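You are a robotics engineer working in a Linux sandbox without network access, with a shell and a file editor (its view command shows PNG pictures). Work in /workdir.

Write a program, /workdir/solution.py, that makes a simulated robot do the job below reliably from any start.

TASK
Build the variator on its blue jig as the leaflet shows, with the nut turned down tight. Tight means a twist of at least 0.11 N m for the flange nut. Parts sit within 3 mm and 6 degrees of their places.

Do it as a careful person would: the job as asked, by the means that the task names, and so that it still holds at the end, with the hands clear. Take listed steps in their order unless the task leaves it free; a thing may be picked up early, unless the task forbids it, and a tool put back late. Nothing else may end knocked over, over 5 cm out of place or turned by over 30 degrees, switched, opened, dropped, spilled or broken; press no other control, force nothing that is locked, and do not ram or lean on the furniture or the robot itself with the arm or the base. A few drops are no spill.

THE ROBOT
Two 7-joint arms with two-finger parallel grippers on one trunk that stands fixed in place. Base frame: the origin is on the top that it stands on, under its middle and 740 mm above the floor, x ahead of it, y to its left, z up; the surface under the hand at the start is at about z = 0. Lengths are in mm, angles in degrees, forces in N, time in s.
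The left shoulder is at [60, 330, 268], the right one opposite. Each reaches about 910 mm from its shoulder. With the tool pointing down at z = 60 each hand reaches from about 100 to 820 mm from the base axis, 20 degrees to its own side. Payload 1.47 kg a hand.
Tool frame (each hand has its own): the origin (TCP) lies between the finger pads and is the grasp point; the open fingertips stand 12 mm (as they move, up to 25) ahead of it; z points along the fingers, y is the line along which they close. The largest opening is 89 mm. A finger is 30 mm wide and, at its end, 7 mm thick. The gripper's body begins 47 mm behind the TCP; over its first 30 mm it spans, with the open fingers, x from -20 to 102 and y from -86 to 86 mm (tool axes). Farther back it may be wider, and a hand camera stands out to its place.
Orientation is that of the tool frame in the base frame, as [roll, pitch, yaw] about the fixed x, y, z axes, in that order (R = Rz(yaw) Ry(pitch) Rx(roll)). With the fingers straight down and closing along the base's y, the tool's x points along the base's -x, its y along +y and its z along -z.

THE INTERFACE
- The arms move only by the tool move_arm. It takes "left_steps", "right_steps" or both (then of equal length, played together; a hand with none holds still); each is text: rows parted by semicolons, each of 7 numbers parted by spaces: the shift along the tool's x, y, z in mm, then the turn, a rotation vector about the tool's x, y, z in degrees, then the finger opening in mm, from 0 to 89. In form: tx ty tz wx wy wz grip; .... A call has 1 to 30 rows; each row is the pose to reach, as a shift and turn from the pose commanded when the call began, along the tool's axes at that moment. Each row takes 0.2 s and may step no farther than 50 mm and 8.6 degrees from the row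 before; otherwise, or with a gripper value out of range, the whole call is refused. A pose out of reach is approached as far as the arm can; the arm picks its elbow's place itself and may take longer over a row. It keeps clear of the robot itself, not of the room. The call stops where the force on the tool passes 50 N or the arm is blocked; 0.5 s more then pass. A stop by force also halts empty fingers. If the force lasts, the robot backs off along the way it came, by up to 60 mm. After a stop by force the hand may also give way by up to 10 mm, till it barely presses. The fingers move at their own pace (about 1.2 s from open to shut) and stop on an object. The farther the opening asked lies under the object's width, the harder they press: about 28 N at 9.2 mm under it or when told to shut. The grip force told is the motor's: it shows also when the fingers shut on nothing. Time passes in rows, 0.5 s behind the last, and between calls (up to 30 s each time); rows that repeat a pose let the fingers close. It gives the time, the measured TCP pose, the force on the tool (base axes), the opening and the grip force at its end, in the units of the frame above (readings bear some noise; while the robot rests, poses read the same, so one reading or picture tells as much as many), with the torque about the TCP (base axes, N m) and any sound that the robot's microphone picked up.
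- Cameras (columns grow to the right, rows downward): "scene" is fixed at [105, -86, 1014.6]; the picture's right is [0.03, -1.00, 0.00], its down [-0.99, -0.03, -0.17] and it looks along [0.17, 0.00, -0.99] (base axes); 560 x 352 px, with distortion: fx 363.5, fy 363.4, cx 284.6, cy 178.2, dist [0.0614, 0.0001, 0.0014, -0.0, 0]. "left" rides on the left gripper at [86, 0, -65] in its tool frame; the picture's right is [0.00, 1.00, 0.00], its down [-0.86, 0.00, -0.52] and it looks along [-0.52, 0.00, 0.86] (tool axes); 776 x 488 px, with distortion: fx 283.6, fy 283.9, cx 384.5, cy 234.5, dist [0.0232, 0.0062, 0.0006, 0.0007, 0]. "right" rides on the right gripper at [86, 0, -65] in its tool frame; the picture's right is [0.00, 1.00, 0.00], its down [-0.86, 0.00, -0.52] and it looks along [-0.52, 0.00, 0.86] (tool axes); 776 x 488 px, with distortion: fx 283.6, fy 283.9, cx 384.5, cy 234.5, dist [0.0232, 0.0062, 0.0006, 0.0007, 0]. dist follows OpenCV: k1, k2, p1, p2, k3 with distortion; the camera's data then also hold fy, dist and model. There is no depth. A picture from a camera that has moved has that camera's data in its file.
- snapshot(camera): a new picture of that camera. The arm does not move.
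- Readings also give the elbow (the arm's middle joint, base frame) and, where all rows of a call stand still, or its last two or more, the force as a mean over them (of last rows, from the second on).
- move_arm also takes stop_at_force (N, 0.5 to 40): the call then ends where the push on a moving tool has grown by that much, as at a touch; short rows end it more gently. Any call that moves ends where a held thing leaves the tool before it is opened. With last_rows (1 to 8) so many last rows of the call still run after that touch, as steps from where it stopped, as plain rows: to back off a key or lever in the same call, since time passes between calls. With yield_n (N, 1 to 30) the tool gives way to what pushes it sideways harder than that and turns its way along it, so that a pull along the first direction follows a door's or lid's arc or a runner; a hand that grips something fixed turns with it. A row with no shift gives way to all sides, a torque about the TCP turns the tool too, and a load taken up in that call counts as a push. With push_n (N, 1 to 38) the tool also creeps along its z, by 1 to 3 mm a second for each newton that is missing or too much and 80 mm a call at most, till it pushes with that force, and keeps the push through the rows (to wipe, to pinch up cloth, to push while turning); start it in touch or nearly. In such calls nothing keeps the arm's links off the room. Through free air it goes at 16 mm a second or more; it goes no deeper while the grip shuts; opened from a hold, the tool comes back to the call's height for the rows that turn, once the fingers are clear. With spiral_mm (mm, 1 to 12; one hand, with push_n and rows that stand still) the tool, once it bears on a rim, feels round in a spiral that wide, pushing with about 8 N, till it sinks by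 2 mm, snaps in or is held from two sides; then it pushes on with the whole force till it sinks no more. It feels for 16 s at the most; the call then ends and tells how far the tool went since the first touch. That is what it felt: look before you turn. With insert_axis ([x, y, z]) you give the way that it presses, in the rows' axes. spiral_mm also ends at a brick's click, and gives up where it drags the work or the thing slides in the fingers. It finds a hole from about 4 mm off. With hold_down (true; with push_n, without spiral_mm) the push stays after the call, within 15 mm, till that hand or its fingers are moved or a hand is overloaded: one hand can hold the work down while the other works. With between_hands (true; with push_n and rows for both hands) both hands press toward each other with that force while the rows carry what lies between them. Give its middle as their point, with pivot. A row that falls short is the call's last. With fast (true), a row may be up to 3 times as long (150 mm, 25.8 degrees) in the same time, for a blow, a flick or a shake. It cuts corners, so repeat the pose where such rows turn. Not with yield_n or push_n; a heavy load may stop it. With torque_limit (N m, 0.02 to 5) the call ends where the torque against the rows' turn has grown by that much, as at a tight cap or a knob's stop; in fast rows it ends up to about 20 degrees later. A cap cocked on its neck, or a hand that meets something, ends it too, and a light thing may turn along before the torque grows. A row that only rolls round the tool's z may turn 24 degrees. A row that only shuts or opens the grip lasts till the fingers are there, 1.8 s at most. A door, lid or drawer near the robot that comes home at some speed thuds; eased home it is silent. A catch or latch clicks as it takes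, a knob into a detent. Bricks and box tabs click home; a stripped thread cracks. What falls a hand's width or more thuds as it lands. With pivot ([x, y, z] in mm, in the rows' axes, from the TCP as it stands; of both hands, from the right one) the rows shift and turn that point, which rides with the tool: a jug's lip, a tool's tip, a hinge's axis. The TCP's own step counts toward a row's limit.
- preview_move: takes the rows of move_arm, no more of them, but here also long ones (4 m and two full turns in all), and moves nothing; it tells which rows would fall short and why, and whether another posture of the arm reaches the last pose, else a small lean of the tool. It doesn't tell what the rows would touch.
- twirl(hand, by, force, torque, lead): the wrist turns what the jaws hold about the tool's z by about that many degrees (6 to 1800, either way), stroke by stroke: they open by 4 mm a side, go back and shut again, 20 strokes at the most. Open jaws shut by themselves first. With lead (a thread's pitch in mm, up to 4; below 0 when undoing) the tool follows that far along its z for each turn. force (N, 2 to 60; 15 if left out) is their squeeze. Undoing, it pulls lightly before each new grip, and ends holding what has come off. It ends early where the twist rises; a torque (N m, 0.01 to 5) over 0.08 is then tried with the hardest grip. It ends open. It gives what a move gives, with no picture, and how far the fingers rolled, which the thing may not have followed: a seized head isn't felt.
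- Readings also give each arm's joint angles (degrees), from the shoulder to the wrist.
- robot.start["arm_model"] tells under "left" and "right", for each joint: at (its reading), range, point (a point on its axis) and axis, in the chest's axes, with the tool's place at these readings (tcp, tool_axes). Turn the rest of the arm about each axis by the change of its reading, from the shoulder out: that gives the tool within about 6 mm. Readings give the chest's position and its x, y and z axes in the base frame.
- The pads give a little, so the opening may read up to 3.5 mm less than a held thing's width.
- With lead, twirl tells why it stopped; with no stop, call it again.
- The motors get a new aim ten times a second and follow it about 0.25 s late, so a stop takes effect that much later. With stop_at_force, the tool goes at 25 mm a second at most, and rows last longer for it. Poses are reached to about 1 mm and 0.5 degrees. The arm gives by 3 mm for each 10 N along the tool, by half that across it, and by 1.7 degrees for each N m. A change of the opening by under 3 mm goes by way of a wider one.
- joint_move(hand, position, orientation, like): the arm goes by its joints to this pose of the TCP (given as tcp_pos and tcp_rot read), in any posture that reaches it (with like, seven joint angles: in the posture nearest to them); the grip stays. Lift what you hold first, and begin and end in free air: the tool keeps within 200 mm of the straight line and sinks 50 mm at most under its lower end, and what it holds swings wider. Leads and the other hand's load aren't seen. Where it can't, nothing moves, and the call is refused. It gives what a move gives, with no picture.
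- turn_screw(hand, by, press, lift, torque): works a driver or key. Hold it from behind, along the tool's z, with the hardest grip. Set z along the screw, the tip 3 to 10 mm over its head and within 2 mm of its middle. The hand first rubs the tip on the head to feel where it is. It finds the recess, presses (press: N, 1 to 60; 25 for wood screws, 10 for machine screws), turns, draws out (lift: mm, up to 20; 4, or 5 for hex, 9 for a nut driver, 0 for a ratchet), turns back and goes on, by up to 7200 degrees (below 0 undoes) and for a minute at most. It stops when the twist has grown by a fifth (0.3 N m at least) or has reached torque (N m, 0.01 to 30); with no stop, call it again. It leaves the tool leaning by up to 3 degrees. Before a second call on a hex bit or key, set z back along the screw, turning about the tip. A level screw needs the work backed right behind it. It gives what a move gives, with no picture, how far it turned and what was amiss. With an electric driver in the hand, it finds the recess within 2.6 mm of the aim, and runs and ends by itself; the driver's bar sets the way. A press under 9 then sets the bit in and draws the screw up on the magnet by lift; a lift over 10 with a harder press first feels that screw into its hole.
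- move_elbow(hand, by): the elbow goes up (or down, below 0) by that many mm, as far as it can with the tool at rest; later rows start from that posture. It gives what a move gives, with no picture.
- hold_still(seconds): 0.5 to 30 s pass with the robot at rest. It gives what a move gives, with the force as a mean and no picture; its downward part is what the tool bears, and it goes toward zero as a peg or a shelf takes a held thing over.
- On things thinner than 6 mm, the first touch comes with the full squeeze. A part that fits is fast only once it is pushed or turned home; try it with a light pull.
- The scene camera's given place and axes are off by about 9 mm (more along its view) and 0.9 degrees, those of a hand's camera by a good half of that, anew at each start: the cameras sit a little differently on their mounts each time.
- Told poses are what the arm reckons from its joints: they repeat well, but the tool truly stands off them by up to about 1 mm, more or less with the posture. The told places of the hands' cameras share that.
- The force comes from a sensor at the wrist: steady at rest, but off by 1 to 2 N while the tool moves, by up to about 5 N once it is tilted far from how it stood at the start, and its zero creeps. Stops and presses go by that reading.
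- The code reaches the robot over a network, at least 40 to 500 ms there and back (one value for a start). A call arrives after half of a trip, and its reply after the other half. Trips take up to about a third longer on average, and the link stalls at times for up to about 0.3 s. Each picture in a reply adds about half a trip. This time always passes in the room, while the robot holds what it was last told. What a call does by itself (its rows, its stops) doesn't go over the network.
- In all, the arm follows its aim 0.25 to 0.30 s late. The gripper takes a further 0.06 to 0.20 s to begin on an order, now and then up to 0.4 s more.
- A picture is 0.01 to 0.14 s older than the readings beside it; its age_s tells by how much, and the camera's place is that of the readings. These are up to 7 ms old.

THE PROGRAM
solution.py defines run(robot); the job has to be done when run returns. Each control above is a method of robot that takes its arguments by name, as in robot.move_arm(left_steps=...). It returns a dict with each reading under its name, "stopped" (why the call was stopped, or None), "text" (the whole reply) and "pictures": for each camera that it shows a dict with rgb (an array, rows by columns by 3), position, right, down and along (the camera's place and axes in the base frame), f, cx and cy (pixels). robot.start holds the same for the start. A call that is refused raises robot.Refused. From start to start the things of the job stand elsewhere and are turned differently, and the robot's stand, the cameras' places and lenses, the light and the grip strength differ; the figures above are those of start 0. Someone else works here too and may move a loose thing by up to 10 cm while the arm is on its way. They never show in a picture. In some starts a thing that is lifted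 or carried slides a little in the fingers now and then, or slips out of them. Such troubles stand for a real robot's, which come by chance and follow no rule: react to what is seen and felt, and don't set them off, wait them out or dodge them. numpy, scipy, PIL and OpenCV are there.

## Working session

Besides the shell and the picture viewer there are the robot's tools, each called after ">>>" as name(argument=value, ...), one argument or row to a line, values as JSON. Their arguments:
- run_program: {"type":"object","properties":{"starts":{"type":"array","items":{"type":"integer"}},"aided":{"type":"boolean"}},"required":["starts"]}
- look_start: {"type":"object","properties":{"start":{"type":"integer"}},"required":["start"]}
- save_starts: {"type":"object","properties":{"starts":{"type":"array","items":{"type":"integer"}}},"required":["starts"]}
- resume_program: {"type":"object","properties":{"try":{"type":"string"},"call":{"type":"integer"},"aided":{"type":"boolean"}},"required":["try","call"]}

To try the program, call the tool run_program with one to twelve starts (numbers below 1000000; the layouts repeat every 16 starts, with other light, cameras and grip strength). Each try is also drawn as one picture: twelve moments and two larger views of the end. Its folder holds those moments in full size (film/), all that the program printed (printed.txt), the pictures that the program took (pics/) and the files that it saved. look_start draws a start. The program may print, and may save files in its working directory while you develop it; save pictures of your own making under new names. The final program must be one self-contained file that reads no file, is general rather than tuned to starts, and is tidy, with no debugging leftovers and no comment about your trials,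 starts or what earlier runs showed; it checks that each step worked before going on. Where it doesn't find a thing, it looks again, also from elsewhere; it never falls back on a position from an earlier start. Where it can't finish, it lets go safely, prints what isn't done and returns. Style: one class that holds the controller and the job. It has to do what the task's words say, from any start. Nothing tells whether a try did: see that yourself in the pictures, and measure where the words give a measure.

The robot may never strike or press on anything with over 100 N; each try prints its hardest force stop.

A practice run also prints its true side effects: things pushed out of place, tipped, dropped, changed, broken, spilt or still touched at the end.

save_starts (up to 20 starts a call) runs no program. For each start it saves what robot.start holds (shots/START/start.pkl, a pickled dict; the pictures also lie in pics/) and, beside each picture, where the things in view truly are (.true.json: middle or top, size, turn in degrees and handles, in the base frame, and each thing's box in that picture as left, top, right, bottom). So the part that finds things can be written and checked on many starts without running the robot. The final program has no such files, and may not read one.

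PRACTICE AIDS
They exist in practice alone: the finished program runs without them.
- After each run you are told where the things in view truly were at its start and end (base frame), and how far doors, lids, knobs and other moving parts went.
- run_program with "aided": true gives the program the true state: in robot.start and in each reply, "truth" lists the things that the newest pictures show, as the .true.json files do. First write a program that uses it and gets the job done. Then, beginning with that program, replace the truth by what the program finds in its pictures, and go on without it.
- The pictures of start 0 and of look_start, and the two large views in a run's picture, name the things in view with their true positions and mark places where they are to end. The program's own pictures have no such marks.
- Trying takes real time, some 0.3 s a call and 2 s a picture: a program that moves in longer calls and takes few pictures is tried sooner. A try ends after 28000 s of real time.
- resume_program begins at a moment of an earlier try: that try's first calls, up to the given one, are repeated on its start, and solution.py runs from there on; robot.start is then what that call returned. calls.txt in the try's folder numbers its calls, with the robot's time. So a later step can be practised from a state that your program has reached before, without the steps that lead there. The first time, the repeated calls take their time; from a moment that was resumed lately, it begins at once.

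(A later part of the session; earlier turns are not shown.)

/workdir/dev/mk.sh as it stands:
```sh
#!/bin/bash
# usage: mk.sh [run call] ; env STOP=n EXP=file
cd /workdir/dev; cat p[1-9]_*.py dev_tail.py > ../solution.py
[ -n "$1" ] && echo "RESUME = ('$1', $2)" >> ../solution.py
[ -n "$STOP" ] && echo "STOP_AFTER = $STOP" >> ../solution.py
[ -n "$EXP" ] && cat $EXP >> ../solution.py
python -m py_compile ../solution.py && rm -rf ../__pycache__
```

```bash
cd /workdir/dev; wc -l p*.py dev_tail.py mk.sh; cat p1_geometry.py p2_shapes.py
```

```text
   98 p1_geometry.py
  142 p2_shapes.py
  201 p3_vision.py
   77 p4_arm.py
  186 p5_map.py
   95 p6_grips.py
  611 p7_builder.py
   57 dev_tail.py
    7 mk.sh
 1474 total
"""Builds the variator on its jig with a two-armed robot.

Lengths are in mm, angles in degrees. A pose is a pair (position, rotation matrix).
"""
import itertools
from types import SimpleNamespace as Record

import cv2
import numpy as np
from scipy import ndimage
from scipy.optimize import least_squares
from scipy.spatial.transform import Rotation

HANDS = ("right", "left")
AHEAD, LEFT, UP = np.eye(3)


# ---------------------------------------------------------------- geometry

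def turn(vector):
    """The rotation matrix of a rotation vector."""
    return Rotation.from_rotvec(np.array(vector, float), degrees=True).as_matrix()


def turn_vector(matrix):
    return Rotation.from_matrix(matrix).as_rotvec(degrees=True)


def spin(angle):
    return turn(UP * angle)


def bearing(vector):
    return np.degrees(np.arctan2(vector[1], vector[0]))


def wrap(angle, period=360.0):
    return (angle + period / 2) % period - period / 2


def length(vectors):
    return np.linalg.norm(vectors, axis=-1)


def unit(vectors):
    return vectors / (length(vectors)[..., None] + 1e-12)


def apart(a, b):
    """The distance of points as seen from above."""
    return length(np.asarray(a)[..., :2] - np.asarray(b)[..., :2])


def at_height(point, z):
    return np.array([point[0], point[1], z], float)


def downward(heading, lean=0.0):
    """Tool axes with the fingers down and the camera looking toward the heading.

    A lean over 0 swings the fingertips toward the heading and lowers the camera.
    """
    return spin(heading) @ turn(-LEFT * lean) @ np.diag([-1.0, 1.0, -1.0])


def compose(a, b):
    return a[0] + a[1] @ b[0], a[1] @ b[1]


def invert(pose):
    return -pose[1].T @ pose[0], pose[1].T


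def raised(pose, by):
    return pose[0] + UP * by, pose[1]


def place_points(pose, points):
    return points @ pose[1].T + pose[0]


def block(centre, top, radius=0.0, half=(0, 0), axes=np.eye(3)):
    return Record(centre=at_height(centre, 0), top=top, radius=radius, half=np.array(half, float), axes=axes)


def rounded_gap(excess):
    """The distance from a box, given how far a point lies beyond it along each axis; below 0 inside it."""
    return length(np.maximum(excess, 0)) + np.minimum(excess.max(-1), 0)


def side_gap(points, body):
    return rounded_gap(abs(((points - body.centre) @ body.axes)[..., :2]) - body.half) - body.radius


def block_gap(points, body):
    return rounded_gap(np.stack([side_gap(points, body), points[..., 2] - body.top], -1))


# ---------------------------------------------------------------- the parts
# Each shape stands on z = 0 of its own frame. Edges are rows of a point and a tangent;
# "sides" are cylinders (radius, foot, top), whose outline depends on the view.

def ring(radius, z, centre=(0, 0)):
    a = np.linspace(0, 2 * np.pi, int(np.clip(radius * 5, 16, 84)), endpoint=False)
    return np.c_[centre[0] + radius * np.cos(a), centre[1] + radius * np.sin(a), z + 0 * a,
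                 -np.sin(a), np.cos(a), 0 * a]


def path(*corners, pitch=1.5):
    rows = []
    for a, b in itertools.pairwise(np.array(corners, float)):
        count = max(1, int(length(b - a) / pitch))
        share = (np.arange(count)[:, None] + 0.5) / count
        rows.append(np.c_[a + share * (b - a), np.tile(unit(b - a), (count, 1))])
    return np.vstack(rows)


def prism(corners, foot, top, pitch=1.5):
    loops = [path(*[(x, y, z) for x, y in corners + corners[:1]], pitch=pitch) for z in (foot, top)]
    return np.vstack(loops + [path((x, y, foot), (x, y, top), pitch=pitch) for x, y in corners])


def repeated(edges, times):
    return np.vstack([(edges.reshape(-1, 3) @ spin(360 * k / times).T).reshape(-1, 6) for k in range(times)])


def folded(x, y, times):
    """Coordinates along and across the nearest of so many equally spaced spokes."""
    angle = wrap(np.arctan2(y, x), 2 * np.pi / times)
    return np.hypot(x, y) * np.cos(angle), np.hypot(x, y) * np.abs(np.sin(angle))


def tube(radius, bore, height, tone):
    return Record(radius=radius, height=height, period=0, tone=tone, mark=(height, radius, bore),
                  sides=[(radius, 0, height)],
                  edges=np.vstack([ring(r, z) for r in (radius, bore) for z in (0, height)]),
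                  solid=lambda x, y, z, r: (r < radius) & (r > bore))


def jig_shape():
    corners = [(45, 60), (-45, 60), (-45, -60), (45, -60)]
    screws = [ring(4.45, 8.5, (x, y)) for x in (-36, 36) for y in (-51, 51)]
    return Record(radius=50, height=79, period=180, sides=[(15, 8, 16), (7.5, 16, 62), (6, 64, 77)],
                  edges=np.vstack([prism(corners, 0, 7.6, 5), ring(15, 16), ring(7.5, 62), ring(4.6, 79)] + screws),
                  solid=lambda x, y, z, r: ((abs(x) < 45) & (abs(y) < 60) & (z < 7.6)) | ((r < 15) & (z < 16))
                  | ((r < 7.5) & (z < 62)) | (r < np.minimum(6, 83.6 - z)))


def pulley_shape():
    """A rib lies along x; the roller channels lie 30 degrees to either side of it."""
    def solid(x, y, z, r):
        along, across = folded(x, y, 3)
        return (((r > 12.3) & (r < 17) & (z < 22)) | ((r > 44.2) & (r < 47) & (z > 10) & (z < 28))
                | ((r > 17) & (r < 50) & (z < 10)) | ((r < 45) & (along > 31) & (across < 6) & (z < 18))
                | ((r < 45) & (along > 35) & (across < 2)))

    rib = [path((43, 2, 32), (35, 2, 32), (35, -2, 32), (43, -2, 32)),
           path((41, 6, 18), (31, 6, 18), (31, -6, 18), (41, -6, 18))]
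    walls = [(path((20, y, 14.3), (40, y, 14.3), pitch=4).reshape(-1, 3) @ spin(30).T).reshape(-1, 6) for y in (-9, 9)]
    return Record(radius=50, height=33, period=120, tone="plain", mark=(22, 17, 14), sides=[(47, 12, 28)], solid=solid,
                  edges=np.vstack([ring(50, 10), ring(47, 28), ring(44.2, 27.3), ring(17, 22), ring(14, 22),
                                   repeated(np.vstack(rib), 3), repeated(np.vstack(walls), 6)]))


def ramp_shape():
    """A notch lies along x."""
    def solid(x, y, z, r):
        along, across = folded(x, y, 3)
        plate = (r < 43) & (z < 13 - r / 4) & (z > 10.7 - r / 4) & ~((along > 30.6) & (across < 6.6))
        return np.where(r < 18.4, (r > 7.6) & (z > 6) & (r + z < 38), plate)

    rim = ring(43, 2.3)
    notch = path((42.4, 6.6, 2.3), (30.6, 6.6, 5.2), (30.6, -6.6, 5.2), (42.4, -6.6, 2.3))
    return Record(radius=43, height=21, period=120, tone="plain", mark=(2, 43), sides=[(18.4, 9, 19.5)], solid=solid,
                  edges=np.vstack([rim[folded(*rim[:, :2].T, 3)[1] > 7], repeated(notch, 3), ring(7.6, 21),
                                   ring(18.4, 19.6)]))


def guide_shape():
    """The slot opens toward x."""
    corners = [(-6, -6), (6, -6), (6, -2.5), (-2.45, -2.5), (-2.45, 2.5), (6, 2.5), (6, 6), (-6, 6)]
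    return Record(radius=8.5, height=18, period=360, tone="dark", mark=(10,), sides=[], edges=prism(corners, 0.3, 17.7),
                  solid=lambda x, y, z, r: (abs(x) < 6) & (abs(y) < 6) & ((abs(y) > 2.5) | (x < -2.45)))


def nut_shape():
    """A corner lies along x."""
    corners = [tuple(spin(a)[:2, 0] * 10.8) for a in range(0, 360, 60)]
    return Record(radius=11.8, height=13, period=60, tone="plain", mark=(13, 10, 6.3), sides=[],
                  edges=np.vstack([prism(corners, 2.5, 12.8), ring(6.3, 13), ring(6.3, 0), ring(11.8, 1)]),
                  solid=lambda x, y, z, r: (r > 6.3) & np.where(z < 1, r < 11.8, folded(y, x, 6)[0] < 9.35))


def batten_shape():
    ridges = [path((x, -115, 13), (x, 115, 13), pitch=12) for x in (-11.8, -7.4, 7.4, 11.8)]
    return Record(radius=117, height=13, period=180, sides=[],
                  edges=np.vstack([prism([(22, 115), (-22, 115), (-22, -115), (22, -115)], 0, 8, 6)] + ridges),
                  solid=lambda x, y, z, r: (abs(x) < 22) & (abs(y) < 115) & (z < 8))


SHAPES = {
    "jig": jig_shape(),
    "batten": batten_shape(),
    "spacer": tube(17, 7.7, 6, "plain"),
    "bush": tube(12, 7.7, 40, "plain"),
    "pulley": pulley_shape(),
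    "roller": tube(9, 5, 14, "blue"),
    "ramp": ramp_shape(),
    "guide": guide_shape(),
    "washer": tube(14, 6.5, 4.5, "plain"),
    "nut": nut_shape(),
}


def is_inside(kind, points):
    x, y, z = np.moveaxis(points, -1, 0)
    return (z > 0) & (z < SHAPES[kind].height) & SHAPES[kind].solid(x, y, z, np.hypot(x, y))


def middle(kind, pose):
    return pose[0] + pose[1][:, 2] * SHAPES[kind].height / 2


def centred(kind, centre, axes):
    """The pose of a part with its middle at this place."""
    return centre - axes[:, 2] * SHAPES[kind].height / 2, axes


def blocks_of(kind, pose):
    """Upright blocks with rounded corners that enclose a thing."""
    shape, centre, axis = SHAPES[kind], middle(kind, pose), pose[1][:, 2]
    if kind == "jig":
        return [block(centre, 8, half=(45, 60), axes=pose[1]), block(centre, 16, 15), block(centre, 79, 7.5)]
    if abs(axis[2]) > 0.9 and kind not in ("guide", "batten"):
        return [block(centre, centre[2] + shape.height / 2, shape.radius)]
    axes = spin(bearing(pose[1][:, 0] if abs(axis[2]) > 0.9 else axis))
    reach = abs((place_points(pose, shape.edges[:, :3]) - centre) @ axes).max(0)
    return [block(centre, centre[2] + reach[2], half=reach[:2], axes=axes)]
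```

```bash
cd /workdir/dev; cat p3_vision.py p4_arm.py
```

```text
# ---------------------------------------------------------------- pictures

WOOD = np.float32([110, 90, 60])


def tip_depth(opening):
    """How far the fingertips stand ahead of the TCP."""
    return np.sqrt(55.0 ** 2 - ((opening - 17) / 2) ** 2) - 29.5


def make_view(picture, hand=None, tool=None, opening=89.0):
    """A picture with its camera, its colours as against the wood's and its fields of edge directions."""
    axes = Rotation.from_matrix(np.array([picture[k] for k in ("right", "down", "along")], float).T).as_matrix()
    told = np.array(picture["position"], float), axes
    view = Record(rgb=picture["rgb"][..., :3].astype(np.float32), hand=hand, tool=tool, opening=opening, told=told,
                  camera=told, focal=np.array([picture["f"], picture.get("fy", picture["f"])]),
                  centre=np.array([picture["cx"], picture["cy"]]), dist=picture.get("dist", np.zeros(5)))
    table = np.stack(np.meshgrid(np.arange(50, 490, 6), np.arange(-480, 330, 6), 0), -1)[:, :, 0]
    colours = sample(view.rgb, project(view, table))[in_sight(view, table)]
    wood = np.median(colours if len(colours) > 100 else view.rgb.reshape(-1, 3), axis=0)
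    view.shades = cv2.GaussianBlur((view.rgb + 4) / (wood + 4).astype(np.float32), (0, 0), 0.6)
    view.tones = np.sqrt(view.shades * WOOD)
    field = edge_field(view.tones)
    view.fields = field, cv2.GaussianBlur(field, (0, 0), 1.0) * 1.2
    return view


def edge_field(tones):
    """At each pixel the edge's strength (up to 1) and its doubled direction, as a vector."""
    gx, gy = (cv2.Sobel(tones, cv2.CV_32F, k, 1 - k, scale=1 / 8) for k in (1, 0))
    xx, xy, yy = (gx * gx).sum(2), (gx * gy).sum(2), (gy * gy).sum(2)
    return np.dstack([xx - yy, 2 * xy]) / (xx + yy + 0.25 ** 2)[..., None]


def remounted(view, mount):
    """The camera's pose with a shift and a turn on its mount."""
    return compose(view.told, (mount[:3], turn(mount[3:])))


def project(view, points, camera=None):
    position, axes = camera or view.camera
    local = (points - position) @ axes
    depth = np.maximum(local[..., 2], 1e-3)
    x, y = np.clip(local[..., 0] / depth, -3, 3), np.clip(local[..., 1] / depth, -3, 3)
    k1, k2, p1, p2, k3 = view.dist
    r2 = x * x + y * y
    gain = 1 + r2 * (k1 + r2 * (k2 + r2 * k3))
    return np.stack([x * gain + 2 * p1 * x * y + p2 * (r2 + 2 * x * x),
                     y * gain + 2 * p2 * x * y + p1 * (r2 + 2 * y * y)], -1) * view.focal + view.centre


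def sample(image, pixels):
    """The image at a two-dimensional array of pixel positions."""
    return cv2.remap(image, pixels.astype(np.float32), None, cv2.INTER_LINEAR)


def in_sight(view, points, margin=3):
    """Which points lie in the picture and not behind the hand's own fingers."""
    pixels = project(view, points)
    seen = ((pixels > margin) & (pixels < np.array(view.rgb.shape[1::-1]) - [margin + 1, 50])).all(-1)
    if view.tool is not None:
        eye = place_points(invert(view.tool), view.camera[0])
        ray = place_points(invert(view.tool), points) - eye
        tip = tip_depth(view.opening)
        for out, behind in ((0, -1), (3, -1), (7.5, -1), (13, 7), (20, 24), (30, 30), (42, 36)):
            share = (view.opening / 2 + out - eye[1] * np.sign(ray[..., 1])) / (abs(ray[..., 1]) + 1e-6)
            x, z = eye[0] + share * ray[..., 0], eye[2] + share * ray[..., 2]
            seen &= ~((share < 1) & (abs(x) < 18) & (z < tip - behind))
    return seen


def visible_edges(view, kind, pose, others=()):
    """The edge points of a part that the camera sees, in the part's frame, and their normals in the picture."""
    shape = SHAPES[kind]
    eye = place_points(invert(pose), view.camera[0])
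    edges = [shape.edges]
    for radius, foot, top in shape.sides:
        if apart(eye, UP) > radius * 1.5:
            for side in (-1, 1):
                x, y = spin(bearing(eye) + side * np.degrees(np.arccos(radius / apart(eye, UP))))[:2, 0] * radius
                edges.append(path((x, y, foot), (x, y, top)))
    points, tangents = np.hsplit(np.vstack(edges), 2)
    rays = points[:, None] + unit(eye - points)[:, None] * np.geomspace(0.8, 90, 36)[:, None]
    seen = ~is_inside(kind, rays).any(1)
    for other, place in others:
        seen &= ~is_inside(other, place_points(compose(invert(place), pose), rays)).any(1)
    world = place_points(pose, points)
    along = project(view, world + tangents @ pose[1].T) - project(view, world)
    seen &= in_sight(view, world) & (length(along) > 0.3 * view.focal[0] / length(eye))
    return points[seen], unit(along[seen])[:, ::-1] * [-1, 1]


def support(view, kind, pose, shifts=np.zeros((1, 3)), others=(), coarse=False):
    """How well the picture's edges follow the part's (up to 1) for each shift, and on how many points."""
    points, normals = visible_edges(view, kind, pose, others)
    if len(points) < 8:
        return np.zeros(len(shifts)), 0
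    found = sample(view.fields[coarse], project(view, place_points(pose, points) + shifts[:, None]))
    doubled = np.c_[normals[:, 0] ** 2 - normals[:, 1] ** 2, 2 * normals.prod(1)]
    return (found * doubled).sum(2).mean(1), len(points)


def score(views, kind, pose, shifts=np.zeros((1, 3)), others=(), coarse=False):
    results = [support(view, kind, pose, shifts, others, coarse) for view in views]
    return sum(value * count for value, count in results) / max(20, sum(count for _, count in results))


def match_edges(view, kind, pose, reach, others=()):
    """For each visible edge point the nearest strong edge across it: points, pixels, normals, weights."""
    points, normals = visible_edges(view, kind, pose, others)
    if not len(points):
        return points, normals, normals, np.zeros(0)
    pixels = project(view, place_points(pose, points))
    steps = np.arange(-reach - 0.5, reach + 0.6, 0.25)
    across = pixels[:, None] + steps[:, None] * normals[:, None]
    profile = sum(sample(view.tones, across + k * normals[:, None, ::-1] * [-1, 1]) for k in (-1, 0, 1)) / 3
    slope, steps = length(profile[:, 4:] - profile[:, :-4]), steps[2:-2]
    slope = ndimage.gaussian_filter1d(slope, 1.5, axis=1, mode="nearest")
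    peaks = (slope[:, 1:-1] >= slope[:, :-2]) & (slope[:, 1:-1] > slope[:, 2:])
    merit = peaks * np.sqrt(slope[:, 1:-1]) * np.exp(-(steps[1:-1] / reach) ** 2)
    best, rows = merit.argmax(1) + 1, np.arange(len(points))
    before, peak, after = (slope[rows, best + k] for k in (-1, 0, 1))
    offset = steps[best] + 0.125 * (before - after) / np.minimum(before - 2 * peak + after, -1e-6)
    weights = peaks.any(1) * peak ** 2 / (peak ** 2 + 0.5 ** 2)
    return points, pixels + np.clip(offset, -reach, reach)[:, None] * normals, normals, weights


def misfit(view, match, pose, camera=None):
    """The robustly weighted distances of a part's edge points from their matches."""
    points, pixels, normals, weights = match
    error = ((project(view, place_points(pose, points), camera) - pixels) * normals).sum(1) / 0.4
    return np.sign(error) * np.sqrt(weights * np.log1p(error ** 2))


def refine(views, kind, pose, freedom, others=(), reaches=(3, 2, 1.5), frame=np.eye(3)):
    """Fits a part's pose to the edges; freedom is the likely shift and turn along each axis of the frame."""
    free = np.flatnonzero(freedom)
    centre, axes = middle(kind, pose), pose[1]

    def moved(values):
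        change = np.zeros(6)
        change[free] = values * np.array(freedom)[free]
        return centred(kind, centre + frame @ change[:3], turn(frame @ change[3:]) @ axes)

    def residuals(values):
        return np.concatenate([misfit(v, m, moved(values)) for v, m in zip(views, matches)] + [values])

    values = np.zeros(len(free))
    for reach in reaches:
        matches = [match_edges(view, kind, moved(values), reach, others) for view in views]
        values = least_squares(residuals, values, method="lm", xtol=1e-3, ftol=1e-4).x
    return moved(values)


def search(views, kind, poses, span, others=()):
    """The best fit near any of the poses, shifted on the level by up to span: (score, pose)."""
    step = 1.5 * min(length(view.camera[0] - poses[0][0]) for view in views) / views[0].focal[0]
    offsets = np.linspace(-span, span, 1 + 2 * int(np.ceil(span / step)))
    shifts = np.array([(x, y, 0) for x in offsets for y in offsets])
    rough = []
    for pose in poses:
        scores = score(views, kind, pose, shifts, others, coarse=True)
        rough.append((scores.max(), (pose[0] + shifts[scores.argmax()], pose[1])))
    fits = []
    for _, pose in sorted(rough, key=lambda fit: -fit[0])[:3]:
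        round_about = SHAPES[kind].period == 0 and abs(pose[1][2, 2]) > 0.9
        pose = refine(views, kind, pose, [2, 2, 0, 0, 0, 0 if round_about else 8], others, (2.5, 1.5))
        fits.append((score(views, kind, pose, others=others)[0], pose))
    return max(fits, key=lambda fit: fit[0])


def fit_mount(views, jig):
    """How the camera truly sits on its hand, and the jig's pose, from pictures of the jig."""
    sights = []
    for view in views:
        view.camera = view.told
        if in_sight(view, jig[0]) and length(view.camera[0] - jig[0]) < 400:
            _, pose = search([view], "jig", [raised(jig, z) for z in range(-18, 19, 6)], 20)
            pose = refine([view], "jig", pose, [3, 3, 6, 1, 1, 2], reaches=(4, 3, 2, 1.5))
            if score([view], "jig", pose)[0] > 0.45:
                sights.append((view, match_edges(view, "jig", pose, 1.5), pose))
    if len(sights) < 3:
        return None

    def jig_pose(values):
        return at_height(values[6:8], 0), spin(values[8])

    def first_residuals(values):
        seen = [compose(remounted(view, values[:6]), compose(invert(view.told), pose)) for view, _, pose in sights]
        return np.concatenate([np.r_[pose[0] - jig_pose(values)[0], turn_vector(pose[1] @ spin(-values[8]))]
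                               for pose in seen] + [values[:6] / [5, 5, 5, 0.6, 0.6, 0.6] * 0.3])

    def residuals(values):
        return np.concatenate([misfit(view, match, jig_pose(values), remounted(view, values[:6]))
                               for view, match, _ in sights] + [values[:6] / [5, 5, 5, 0.6, 0.6, 0.6]])

    values = least_squares(first_residuals, np.r_[np.zeros(6), jig[0][:2], bearing(jig[1][:, 0])], loss="soft_l1").x
    values = least_squares(residuals, values, method="lm").x
    return values[:6], jig_pose(values)


# ---------------------------------------------------------------- the arms

def make_arm(start, hand):
    model = start["arm_model"][hand]
    chest = np.array(start["chest position"], float), np.array(start["chest axes"], float).T
    return Record(at=np.array(model["at"]), limits=np.array(model["range"]).T,
                  points=place_points(chest, np.array(model["point"])), axes=unit(np.array(model["axis"]) @ chest[1].T),
                  tool=compose(chest, (np.array(model["tcp"]), np.array(model["tool_axes"]).T)))


def forward(arm, postures):
    """For each posture: the tool's place and axes, and the joints' points and axes."""
    steps = turn((arm.axes * (postures - arm.at)[..., None]).reshape(-1, 3)).reshape(-1, 7, 3, 3)
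    shift, rotation = np.zeros((len(steps), 3)), np.tile(np.eye(3), (len(steps), 1, 1))
    points, axes = [], []
    for k in range(7):
        points.append(rotation @ arm.points[k] + shift)
        axes.append(rotation @ arm.axes[k])
        rotation = rotation @ steps[:, k]
        shift = points[-1] - rotation @ arm.points[k]
    return rotation @ arm.tool[0] + shift, rotation @ arm.tool[1], np.stack(points, 1), np.stack(axes, 1)


def solve(arm, pose, seeds):
    """Postures near the seeds that reach the pose with the third joint kept, and which of them are valid."""
    postures, moving = np.array(seeds, float), [0, 1, 3, 4, 5, 6]
    for _ in range(30):
        tcp, rotation, points, axes = forward(arm, postures)
        error = np.c_[pose[0] - tcp, 5 * turn_vector(pose[1] @ rotation.transpose(0, 2, 1))]
        if length(error).max() < 0.1:
            break
        columns = np.dstack([np.radians(np.cross(axes, tcp[:, None] - points)), 5 * axes])[:, moving]
        normal = columns @ columns.transpose(0, 2, 1) + 0.01 * np.eye(6)
        step = np.linalg.solve(normal, columns @ error[..., None])[..., 0]
        postures[:, moving] += step * np.minimum(1, 25 / (abs(step).max(1, keepdims=True) + 1e-9))
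    postures = wrap(postures - arm.limits.mean(0)) + arm.limits.mean(0)
    inside = ((postures > arm.limits[0] + 3) & (postures < arm.limits[1] - 3)).all(1)
    return postures, inside & (length(error) < 0.5)


def seed_postures(arm, pose):
    reach = bearing(pose[0] - 230 * pose[1][:, 2] - arm.points[0]) * np.sign(arm.axes[0, 2])
    twist = wrap(bearing(pose[1][:, 1]) - 90 - 180) * np.sign(arm.axes[0, 2])
    return np.array([[reach - 0.8 * swing, 10, swing, 130, roll, 50, wrap(reach - twist)]
                     for swing in (0, 20, -20, 40, -40, 65, -65, 90) for roll in (0, 80, -80)])


def hand_spheres(opening):
    """Spheres (x, y, z, radius) in the tool's frame that fill the gripper and its camera."""
    tip, half = tip_depth(opening), opening / 2
    finger = [(x, half + 3.5, tip - back, 3.5) for x in (-12, -4, 4, 12) for back in (3.5, 11, 19, 27, 35)]
    finger += [(x, half + 8.5, tip - back, 4.5) for x in (-4, 4) for back in (13.5, 22)]
    finger += [(0, half + 10, tip - 36, 11), (0, half + 14, tip - 54, 19), (0, half / 2 + 42, -68, 22)]
    body = [(0, 0, -72, 25), (0, 28, -72, 25), (44, 0, -72, 24), (84, 7, -69, 23), (55, 0, -100, 32),
            (0, 14, -112, 42), (0, 0, -150, 47)]
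    return np.array([(x, side * y, z, r) for x, y, z, r in finger + body for side in (1, -1) if y or side > 0])


def link_spheres(arm, postures):
    """Spheres round the links for each posture: seven for the upper arm, then those from the elbow on."""
    _, _, points, axes = forward(arm, postures)
    shoulder, upper, elbow, wrist, flange = (points[:, k] for k in (1, 2, 3, 4, 6))
    spans = [(shoulder, axes[:, 1] * 75, 55), (shoulder + 0.35 * (upper - shoulder), axes[:, 1] * 55, 58),
             (shoulder + 0.7 * (upper - shoulder), axes[:, 1] * 15, 58), (upper, None, 58),
             (elbow, None, 60), (elbow, axes[:, 3] * 70, 60), (elbow + 0.22 * (wrist - elbow), axes[:, 3] * 70, 55),
             (elbow + 0.42 * (wrist - elbow), axes[:, 3] * 62, 55), (elbow + 0.68 * (wrist - elbow), None, 58),
             (wrist, axes[:, 5] * 55, 50), (wrist, None, 50), (flange - axes[:, 6] * 90, None, 50),
             (flange - axes[:, 6] * 40, None, 50)]
    return np.stack([np.c_[centre + side, np.full(len(centre), radius)] for centre, aside, radius in spans
                     for side in ([0] if aside is None else [aside, -aside])], 1)


def placed_spheres(tool, opening):
    spheres = hand_spheres(opening)
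    return np.c_[place_points(tool, spheres[:, :3]), spheres[:, 3]]
```

```bash
cd /workdir/dev; cat p5_map.py p6_grips.py
```

```text
# ---------------------------------------------------------------- the table from above
# Maps have a pixel for each mm; rows run along x and columns along y.

MAP_CORNER, MAP_SIZE = np.array([-60, -720]), (760, 1200)
FEET = block((60, 330), 330, 50), block((60, -330), 330, 50), block((0, 0), 110, 50)  # of the arms and the camera post
LEAST_MERIT = {"plain": 0.48, "blue": 0.33, "dark": 0.3}  # the edge score from which a fit counts as a part


def map_points(z, step=1):
    x, y = (MAP_CORNER[k] + np.arange(0, MAP_SIZE[k], step) + (step - 1) / 2 for k in (0, 1))
    return np.stack(np.broadcast_arrays(x[:, None], y, z), -1)


def map_value(image, points):
    cells = np.clip(np.round(points[..., :2] - MAP_CORNER).astype(int), 0, np.array(MAP_SIZE) - 1)
    return image[cells[..., 0], cells[..., 1]]


def vantage(view, points):
    """How well a view shows these points: high from near and from straight above, 0 if hidden."""
    ray = view.camera[0] - points
    seen = in_sight(view, points)
    for foot in FEET:
        share = np.clip(((foot.centre - points) * ray)[..., :2].sum(-1) / (apart(ray, UP) ** 2 + 1), 0, 1)
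        seen &= block_gap(points + ray * share[..., None], foot) > 0
    return seen * unit(ray)[..., 2] ** 6 * (300 / length(ray)) ** 2


def overhead(views, z):
    """The views merged into a map of colours at one height, and the weight behind each pixel."""
    points, total, weights = map_points(z, 5), 0, 1e-6
    for view in views:
        pixels = cv2.resize(project(view, points).astype(np.float32), MAP_SIZE[::-1])
        weight = vantage(view, points).astype(np.float32)
        weight *= cv2.blur(cv2.erode(np.float32(weight > 0), np.ones((3, 3))), (3, 3))
        weight = cv2.resize(weight, MAP_SIZE[::-1])
        total, weights = total + sample(view.shades, pixels) * weight[..., None], weights + weight
    return (total + 1e-6) / weights[..., None], weights


def colour_marks(shades):
    """Lightness, blueness and yellowness as against the wood."""
    red, green, blue = np.moveaxis(np.log(shades + 1e-3), -1, 0)
    return (red + green + blue) / 3, blue - red, green - 0.6 * red - 0.4 * blue


def surroundings(image, size):
    """The median of a map over a window of this size."""
    coarse = cv2.resize(image, None, fx=0.125, fy=0.125, interpolation=cv2.INTER_AREA)
    return cv2.resize(ndimage.median_filter(coarse, size // 8), image.shape[::-1])


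def patches(mask, half, tolerance):
    """The poses of a mask's oblong patches of about these half sizes, the nearest first."""
    mask = cv2.morphologyEx(np.uint8(mask), cv2.MORPH_CLOSE, np.ones((5, 5), np.uint8))
    mask = cv2.morphologyEx(mask, cv2.MORPH_OPEN, cv2.getStructuringElement(cv2.MORPH_ELLIPSE, (35, 35)))
    poses = []
    for outline in cv2.findContours(mask.T.copy(), cv2.RETR_EXTERNAL, cv2.CHAIN_APPROX_SIMPLE)[0]:
        centre, sides, angle = cv2.minAreaRect(outline)
        if (abs(np.sort(sides) / 2 - half) < tolerance).all():
            poses.append((at_height(centre + MAP_CORNER, 0), spin(wrap(angle + 90 * (sides[0] > sides[1]), 180))))
    return sorted(poses, key=lambda pose: length(pose[0]))


def blue_plates(views):
    return patches(colour_marks(cv2.GaussianBlur(overhead(views, 8)[0], (0, 0), 2))[1] > 0.35, (45, 60), 16)


def read_room(views, room):
    """The wall at the table's right edge, the leaflet's foot, the batten and how far bare wood reaches."""
    shades, weights = overhead(views, 0)
    light, blue, yellow = colour_marks(cv2.GaussianBlur(shades, (0, 0), 1.5))
    x, y, _ = np.moveaxis(map_points(0), -1, 0)
    seen = weights > 0.001
    strip = seen & (x > 150) & (x < 450)
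    wood = (strip & (blue < 0.15)).sum(0) > np.maximum(0.6 * strip.sum(0), 20)
    wall = y[0, ndimage.binary_opening(wood, np.ones(15)).argmax()]
    paper = seen & (blue > 0.2) & (light > -0.3) & (x > 400) & (y > wall + 20) & (y < 320)
    paper = ndimage.binary_opening(paper, np.ones((5, 150)))
    leaflet = room.leaflet
    if paper.any():
        foot = y[paper & (x < x[paper].min() + 15)]
        leaflet = x[paper].min(), foot.min(), foot.max()
    dark = (yellow - surroundings(yellow, 200) < -0.025) | (light - surroundings(light, 200) < -0.3)
    battens = []
    for centre, axes in patches(dark & seen & (y > wall + 20), (30, 122), 25):
        poses = [(centre, spin(angle) @ axes) for angle in range(-6, 7)]
        merit, pose = search(best_views(views, centre, 3), "batten", poses, 16)
        if merit > 0.3:
            battens.append(Record(kind="batten", pose=pose))
    table = (y > wall + 8) & ((x < leaflet[0] - 3) | (y < leaflet[1] - 40) | (y > leaflet[2] + 40))
    table &= np.all([apart(map_points(0), foot.centre) > foot.radius + 18 for foot in FEET], 0)
    bare = ndimage.distance_transform_edt(table & seen & ~dark & (blue < 0.25) & (yellow < 0.08))
    return Record(wall=wall, left=wall + 860, leaflet=leaflet, battens=battens, table=table, bare=bare)


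def likeness(views, kind, tumbled=False):
    """A map that is high where a part of this kind may be."""
    shape = SHAPES[kind]
    shades, weights = overhead(views, shape.mark[0] if not tumbled else shape.radius)
    light, blue, _ = colour_marks(shades)
    if shape.tone == "blue":
        blue = cv2.GaussianBlur(blue, (0, 0), 2)
        found = cv2.morphologyEx(blue, cv2.MORPH_TOPHAT, np.ones((35, 35), np.uint8)) * (blue > 0.4)
        found = cv2.GaussianBlur(found, (0, 0), 4) - 0.12
    elif shape.tone == "dark":
        found = cv2.GaussianBlur(surroundings(light, 80) - light, (0, 0), 4) - 0.25
    else:
        field = edge_field(np.sqrt(shades * WOOD))
        if tumbled:
            found = cv2.GaussianBlur(length(field), (0, 0), 7) - 0.15
        else:
            rows, columns = np.mgrid[-50:51, -50:51]
            rings = sum(np.exp(-(np.hypot(rows, columns) - radius) ** 2) / radius for radius in shape.mark[1:])
            doubled = 2 * np.arctan2(rows, columns)
            found = sum(cv2.filter2D(field[..., k], -1, rings * wave(doubled) / rings.sum())
                        for k, wave in enumerate((np.cos, np.sin))) - 0.15
    return found * (weights > 0.01)


def peaks(image, spacing, count):
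    """The places of a map's highest peaks over 0."""
    top = cv2.dilate(image, np.ones((spacing, spacing), np.uint8))
    cells = np.argwhere((image == top) & (image > 0))
    return [at_height(cell + MAP_CORNER, 0) for cell in sorted(cells, key=lambda cell: -image[tuple(cell)])[:count]]


def resting_poses(kind, spot, floors=(0,), tumbled=False):
    """The ways in which a part may rest at a spot."""
    shape = SHAPES[kind]
    stances = [(np.eye(3), shape.height / 2, shape.period)]
    if kind == "roller" or (tumbled and kind == "bush"):
        stances.append((turn(AHEAD * 90), shape.radius, 180))
    if tumbled and kind == "guide":
        stances += [(turn(AHEAD * 90), 6, 360), (turn(LEFT * 90), 6, 180), (turn(LEFT * -90), 6, 180)]
    if tumbled and kind == "nut":
        stances += [(turn(AHEAD * 180), 6.5, 60), (turn(AHEAD * 102) @ spin(0), 10.5, 360)]
    step = 15 if shape.radius < 20 else 4
    return [centred(kind, at_height(spot, floor + rest), spin(angle) @ axes)
            for floor in floors for axes, rest, period in stances for angle in range(0, max(period, 1), step)]


def best_views(views, point, count=2):
    """The views that show a point best, each from another side."""
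    ranked = sorted(((vantage(view, point) * in_sight(view, point, 25), view) for view in views), key=lambda v: -v[0])
    chosen = []
    for worth, view in ranked:
        ray = unit(view.camera[0] - point)
        if worth > 0.1 * ranked[0][0] and all(ray @ unit(other.camera[0] - point) < 0.97 for other in chosen):
            chosen.append(view)
    return chosen[:count]


def find_parts(views, room, kind, count, known, near=None, tumbled=False):
    """Up to so many parts of a kind, besides the known things; near is a place and a radius to keep to."""
    shape, points = SHAPES[kind], map_points(0)
    plain = shape.tone == "plain" and not tumbled
    found = likeness(views, kind, tumbled) * room.table
    found *= apart(points, near[0]) < near[1] if near else points[..., 1] < room.left
    bodies = [body for thing in known if thing.kind != "roller" for body in blocks_of(thing.kind, thing.pose)]

    def floors(spot):
        return {max([0] + [body.top for body in bodies if side_gap(spot, body) < edge]) for edge in (-3, 3)}

    def vacant(spot):
        return all(apart(spot, middle(thing.kind, thing.pose)) > 8 for thing in known + parts)

    parts, fits = [], []
    spots = [spot for spot in peaks(found, 9, 300) if vacant(spot) and max(floors(spot)) < (1 if plain else 14)]
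    for spot in spots[:count + 7]:
        nearest, others = best_views(views, at_height(spot, 10)), neighbours(known, spot)
        if nearest:
            merit, pose = search(nearest, kind, resting_poses(kind, spot, floors(spot), tumbled), 3 if plain else 6, others)
            if merit > LEAST_MERIT[shape.tone]:
                fits.append((merit + (0 if plain else 0.5 * map_value(found, spot)), pose))
    for merit, pose in sorted(fits, key=lambda fit: -fit[0]):
        if vacant(middle(kind, pose)):
            parts.append(Record(kind=kind, pose=pose, merit=merit))
    return parts[:count]


def neighbours(things, point):
    """The things that may hide something at this point."""
    return [(thing.kind, thing.pose) for thing in things if apart(thing.pose[0], point) < SHAPES[thing.kind].radius + 50]


# ---------------------------------------------------------------- grips and seats

STEPS = ("spacer", "bush", "pulley") + ("roller",) * 6 + ("ramp",) + ("guide",) * 3 + ("washer", "nut")
CARRY_HEIGHT = 95  # what the hand carries passes over the jig's shaft

# On an upright part: the width between the fingers, the height of the grip and that of the fingertips.
GRIPS = {"spacer": (34, 5, 1), "bush": (24, 32, 24), "pulley": (34, 20, 15.8), "roller": (18, 8, 2),
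         "ramp": (36.8, 16, 10.5), "guide": (12, 15.5, 11.5), "washer": (28, 4, 0.9), "nut": (18.7, 9, 3.5)}

# A roller is held by its end faces at one corner of the fingers, which lean so that they pass between hub and rim.
ROLLER_HOLD = centred("roller", np.array([-10.3, 0, tip_depth(14) + 3]), turn(AHEAD * 90))
ROLLER_LEAN = -25
RELEASE = {"roller": 5.3, "nut": 8}  # how high over its seat a part is when the hand has brought it there


def tilt_of(kind, axes):
    """By how much a part is tilted from how it stands in the variator."""
    tilt = np.degrees(np.arccos(np.clip(axes[2, 2], -1, 1)))
    return tilt if kind in ("pulley", "ramp", "nut") else abs(wrap(tilt - 90 * (kind == "roller"), 180))


def at_rest(kind, pose):
    """The pose into which a part that is let go nearly the right way up settles on the table."""
    if kind == "roller":
        return centred(kind, at_height(middle(kind, pose), 9), spin(bearing(pose[1][:, 2]) + 90) @ turn(AHEAD * 90))
    return at_height(middle(kind, pose), 0), spin(bearing(pose[1][:, 0]))


def fingertips(tool, width):
    return place_points(tool, np.array([[x, 0, tip_depth(width)] for x in (-15, 15)]))


def underside(kind, pose):
    return min(place_points(pose, SHAPES[kind].edges[:, :3])[:, 2].min(), pose[0][2])


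def grips(kind, pose):
    """The ways to take a part. With a direct one it can go straight to its seat."""
    centre, axis, floor = middle(kind, pose), pose[1][:, 2], underside(kind, pose)
    if kind == "roller" and tilt_of(kind, pose[1]) < 20:
        for side, lean in itertools.product((90, -90), (-55, -40, -25, -10, 0, 15)):
            axes = downward(bearing(axis) + side, lean)
            tool = centre - axes @ middle(kind, ROLLER_HOLD), axes
            yield Record(kind=kind, tool=tool, hold=ROLLER_HOLD, width=14, direct=True, cost=abs(lean - ROLLER_LEAN) / 4)
    width, band, low = GRIPS[kind]
    if abs(axis[2]) > 0.9:
        point, step = at_height(centre, floor + band), {"guide": 90, "nut": 60}.get(kind, 15)
        headings = bearing(pose[1][:, 0]) + np.arange(0, 360, step)
    else:
        point, low, headings = centre, 1.5, bearing(axis) + np.array([0, 180])
    leans = (0,) if kind in ("pulley", "ramp") else (0, 10, -15, 20, 30, -30, -45, -60)
    for heading, lean, x in itertools.product(headings, leans, (0, -9, 9) if leans[1:] else (0,)):
        slope = np.radians(lean)
        lowest = floor + (low if lean == 0 or kind == "nut" else min(low, max(1, band - 13)))
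        depth = (point[2] - lowest - 15 * abs(np.sin(slope)) + x * np.sin(slope)) / np.cos(slope)
        if depth > 1.5:
            axes = downward(heading, lean)
            tool = point - axes @ [x, 0, tip_depth(width) - min(depth, 8)], axes
            hold = compose(invert(tool), pose)
            direct = lean == 0 and tilt_of(kind, pose[1]) < 20 and kind != "roller"
            direct &= x == 0 and (kind != "guide" or hold[1][0, 0] > 0.9)
            yield Record(kind=kind, tool=tool, hold=hold, width=width, direct=direct,
                         cost=abs(lean) / 4 + abs(x) / 3 + 2 * max(0, 4 - depth))


def opening_for(grip):
    """The opening with which the fingers come down round a part."""
    return grip.width + (6 if grip.kind == "pulley" else 9)


def seats(kind):
    """The part that a kind is lined up with, and its seats in that part's frame."""
    if kind == "roller":
        return "pulley", [centred(kind, spin(angle) @ [27, 0, 15], downward(angle + 180, ROLLER_LEAN) @ ROLLER_HOLD[1])
                          for angle in range(30, 360, 60)]
    if kind == "guide":
        return "pulley", [(spin(angle) @ [37.4, 0, 18], spin(angle)) for angle in range(0, 360, 120)]
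    base, z, angles = {"spacer": ("jig", 16, range(0, 360, 15)), "bush": ("jig", 22, range(0, 360, 15)),
                       "pulley": ("jig", 22, (60, 180, 300)), "ramp": ("pulley", 22, (0, 120, 240)),
                       "washer": ("ramp", 21, range(0, 360, 15)), "nut": ("ramp", 25.5, range(0, 360, 15))}[kind]
    return base, [(UP * z, spin(angle)) for angle in angles]


def hovering(tool, ahead=0.0, grip=None):
    """The tool lifted to the carrying height, and moved ahead so that the camera looks down on what it left."""
    low = fingertips(tool, 17)[:, 2].min()
    if grip:
        low = min(low, underside(grip.kind, compose(tool, grip.hold)))
    return tool[0] + UP * (CARRY_HEIGHT - low) - unit(at_height(tool[1][:, 0], 0)) * ahead, tool[1]


def is_alike(a, b):
    return length(a[0] - b[0]) < 15 and length(turn_vector(a[1].T @ b[1])) < 20
```

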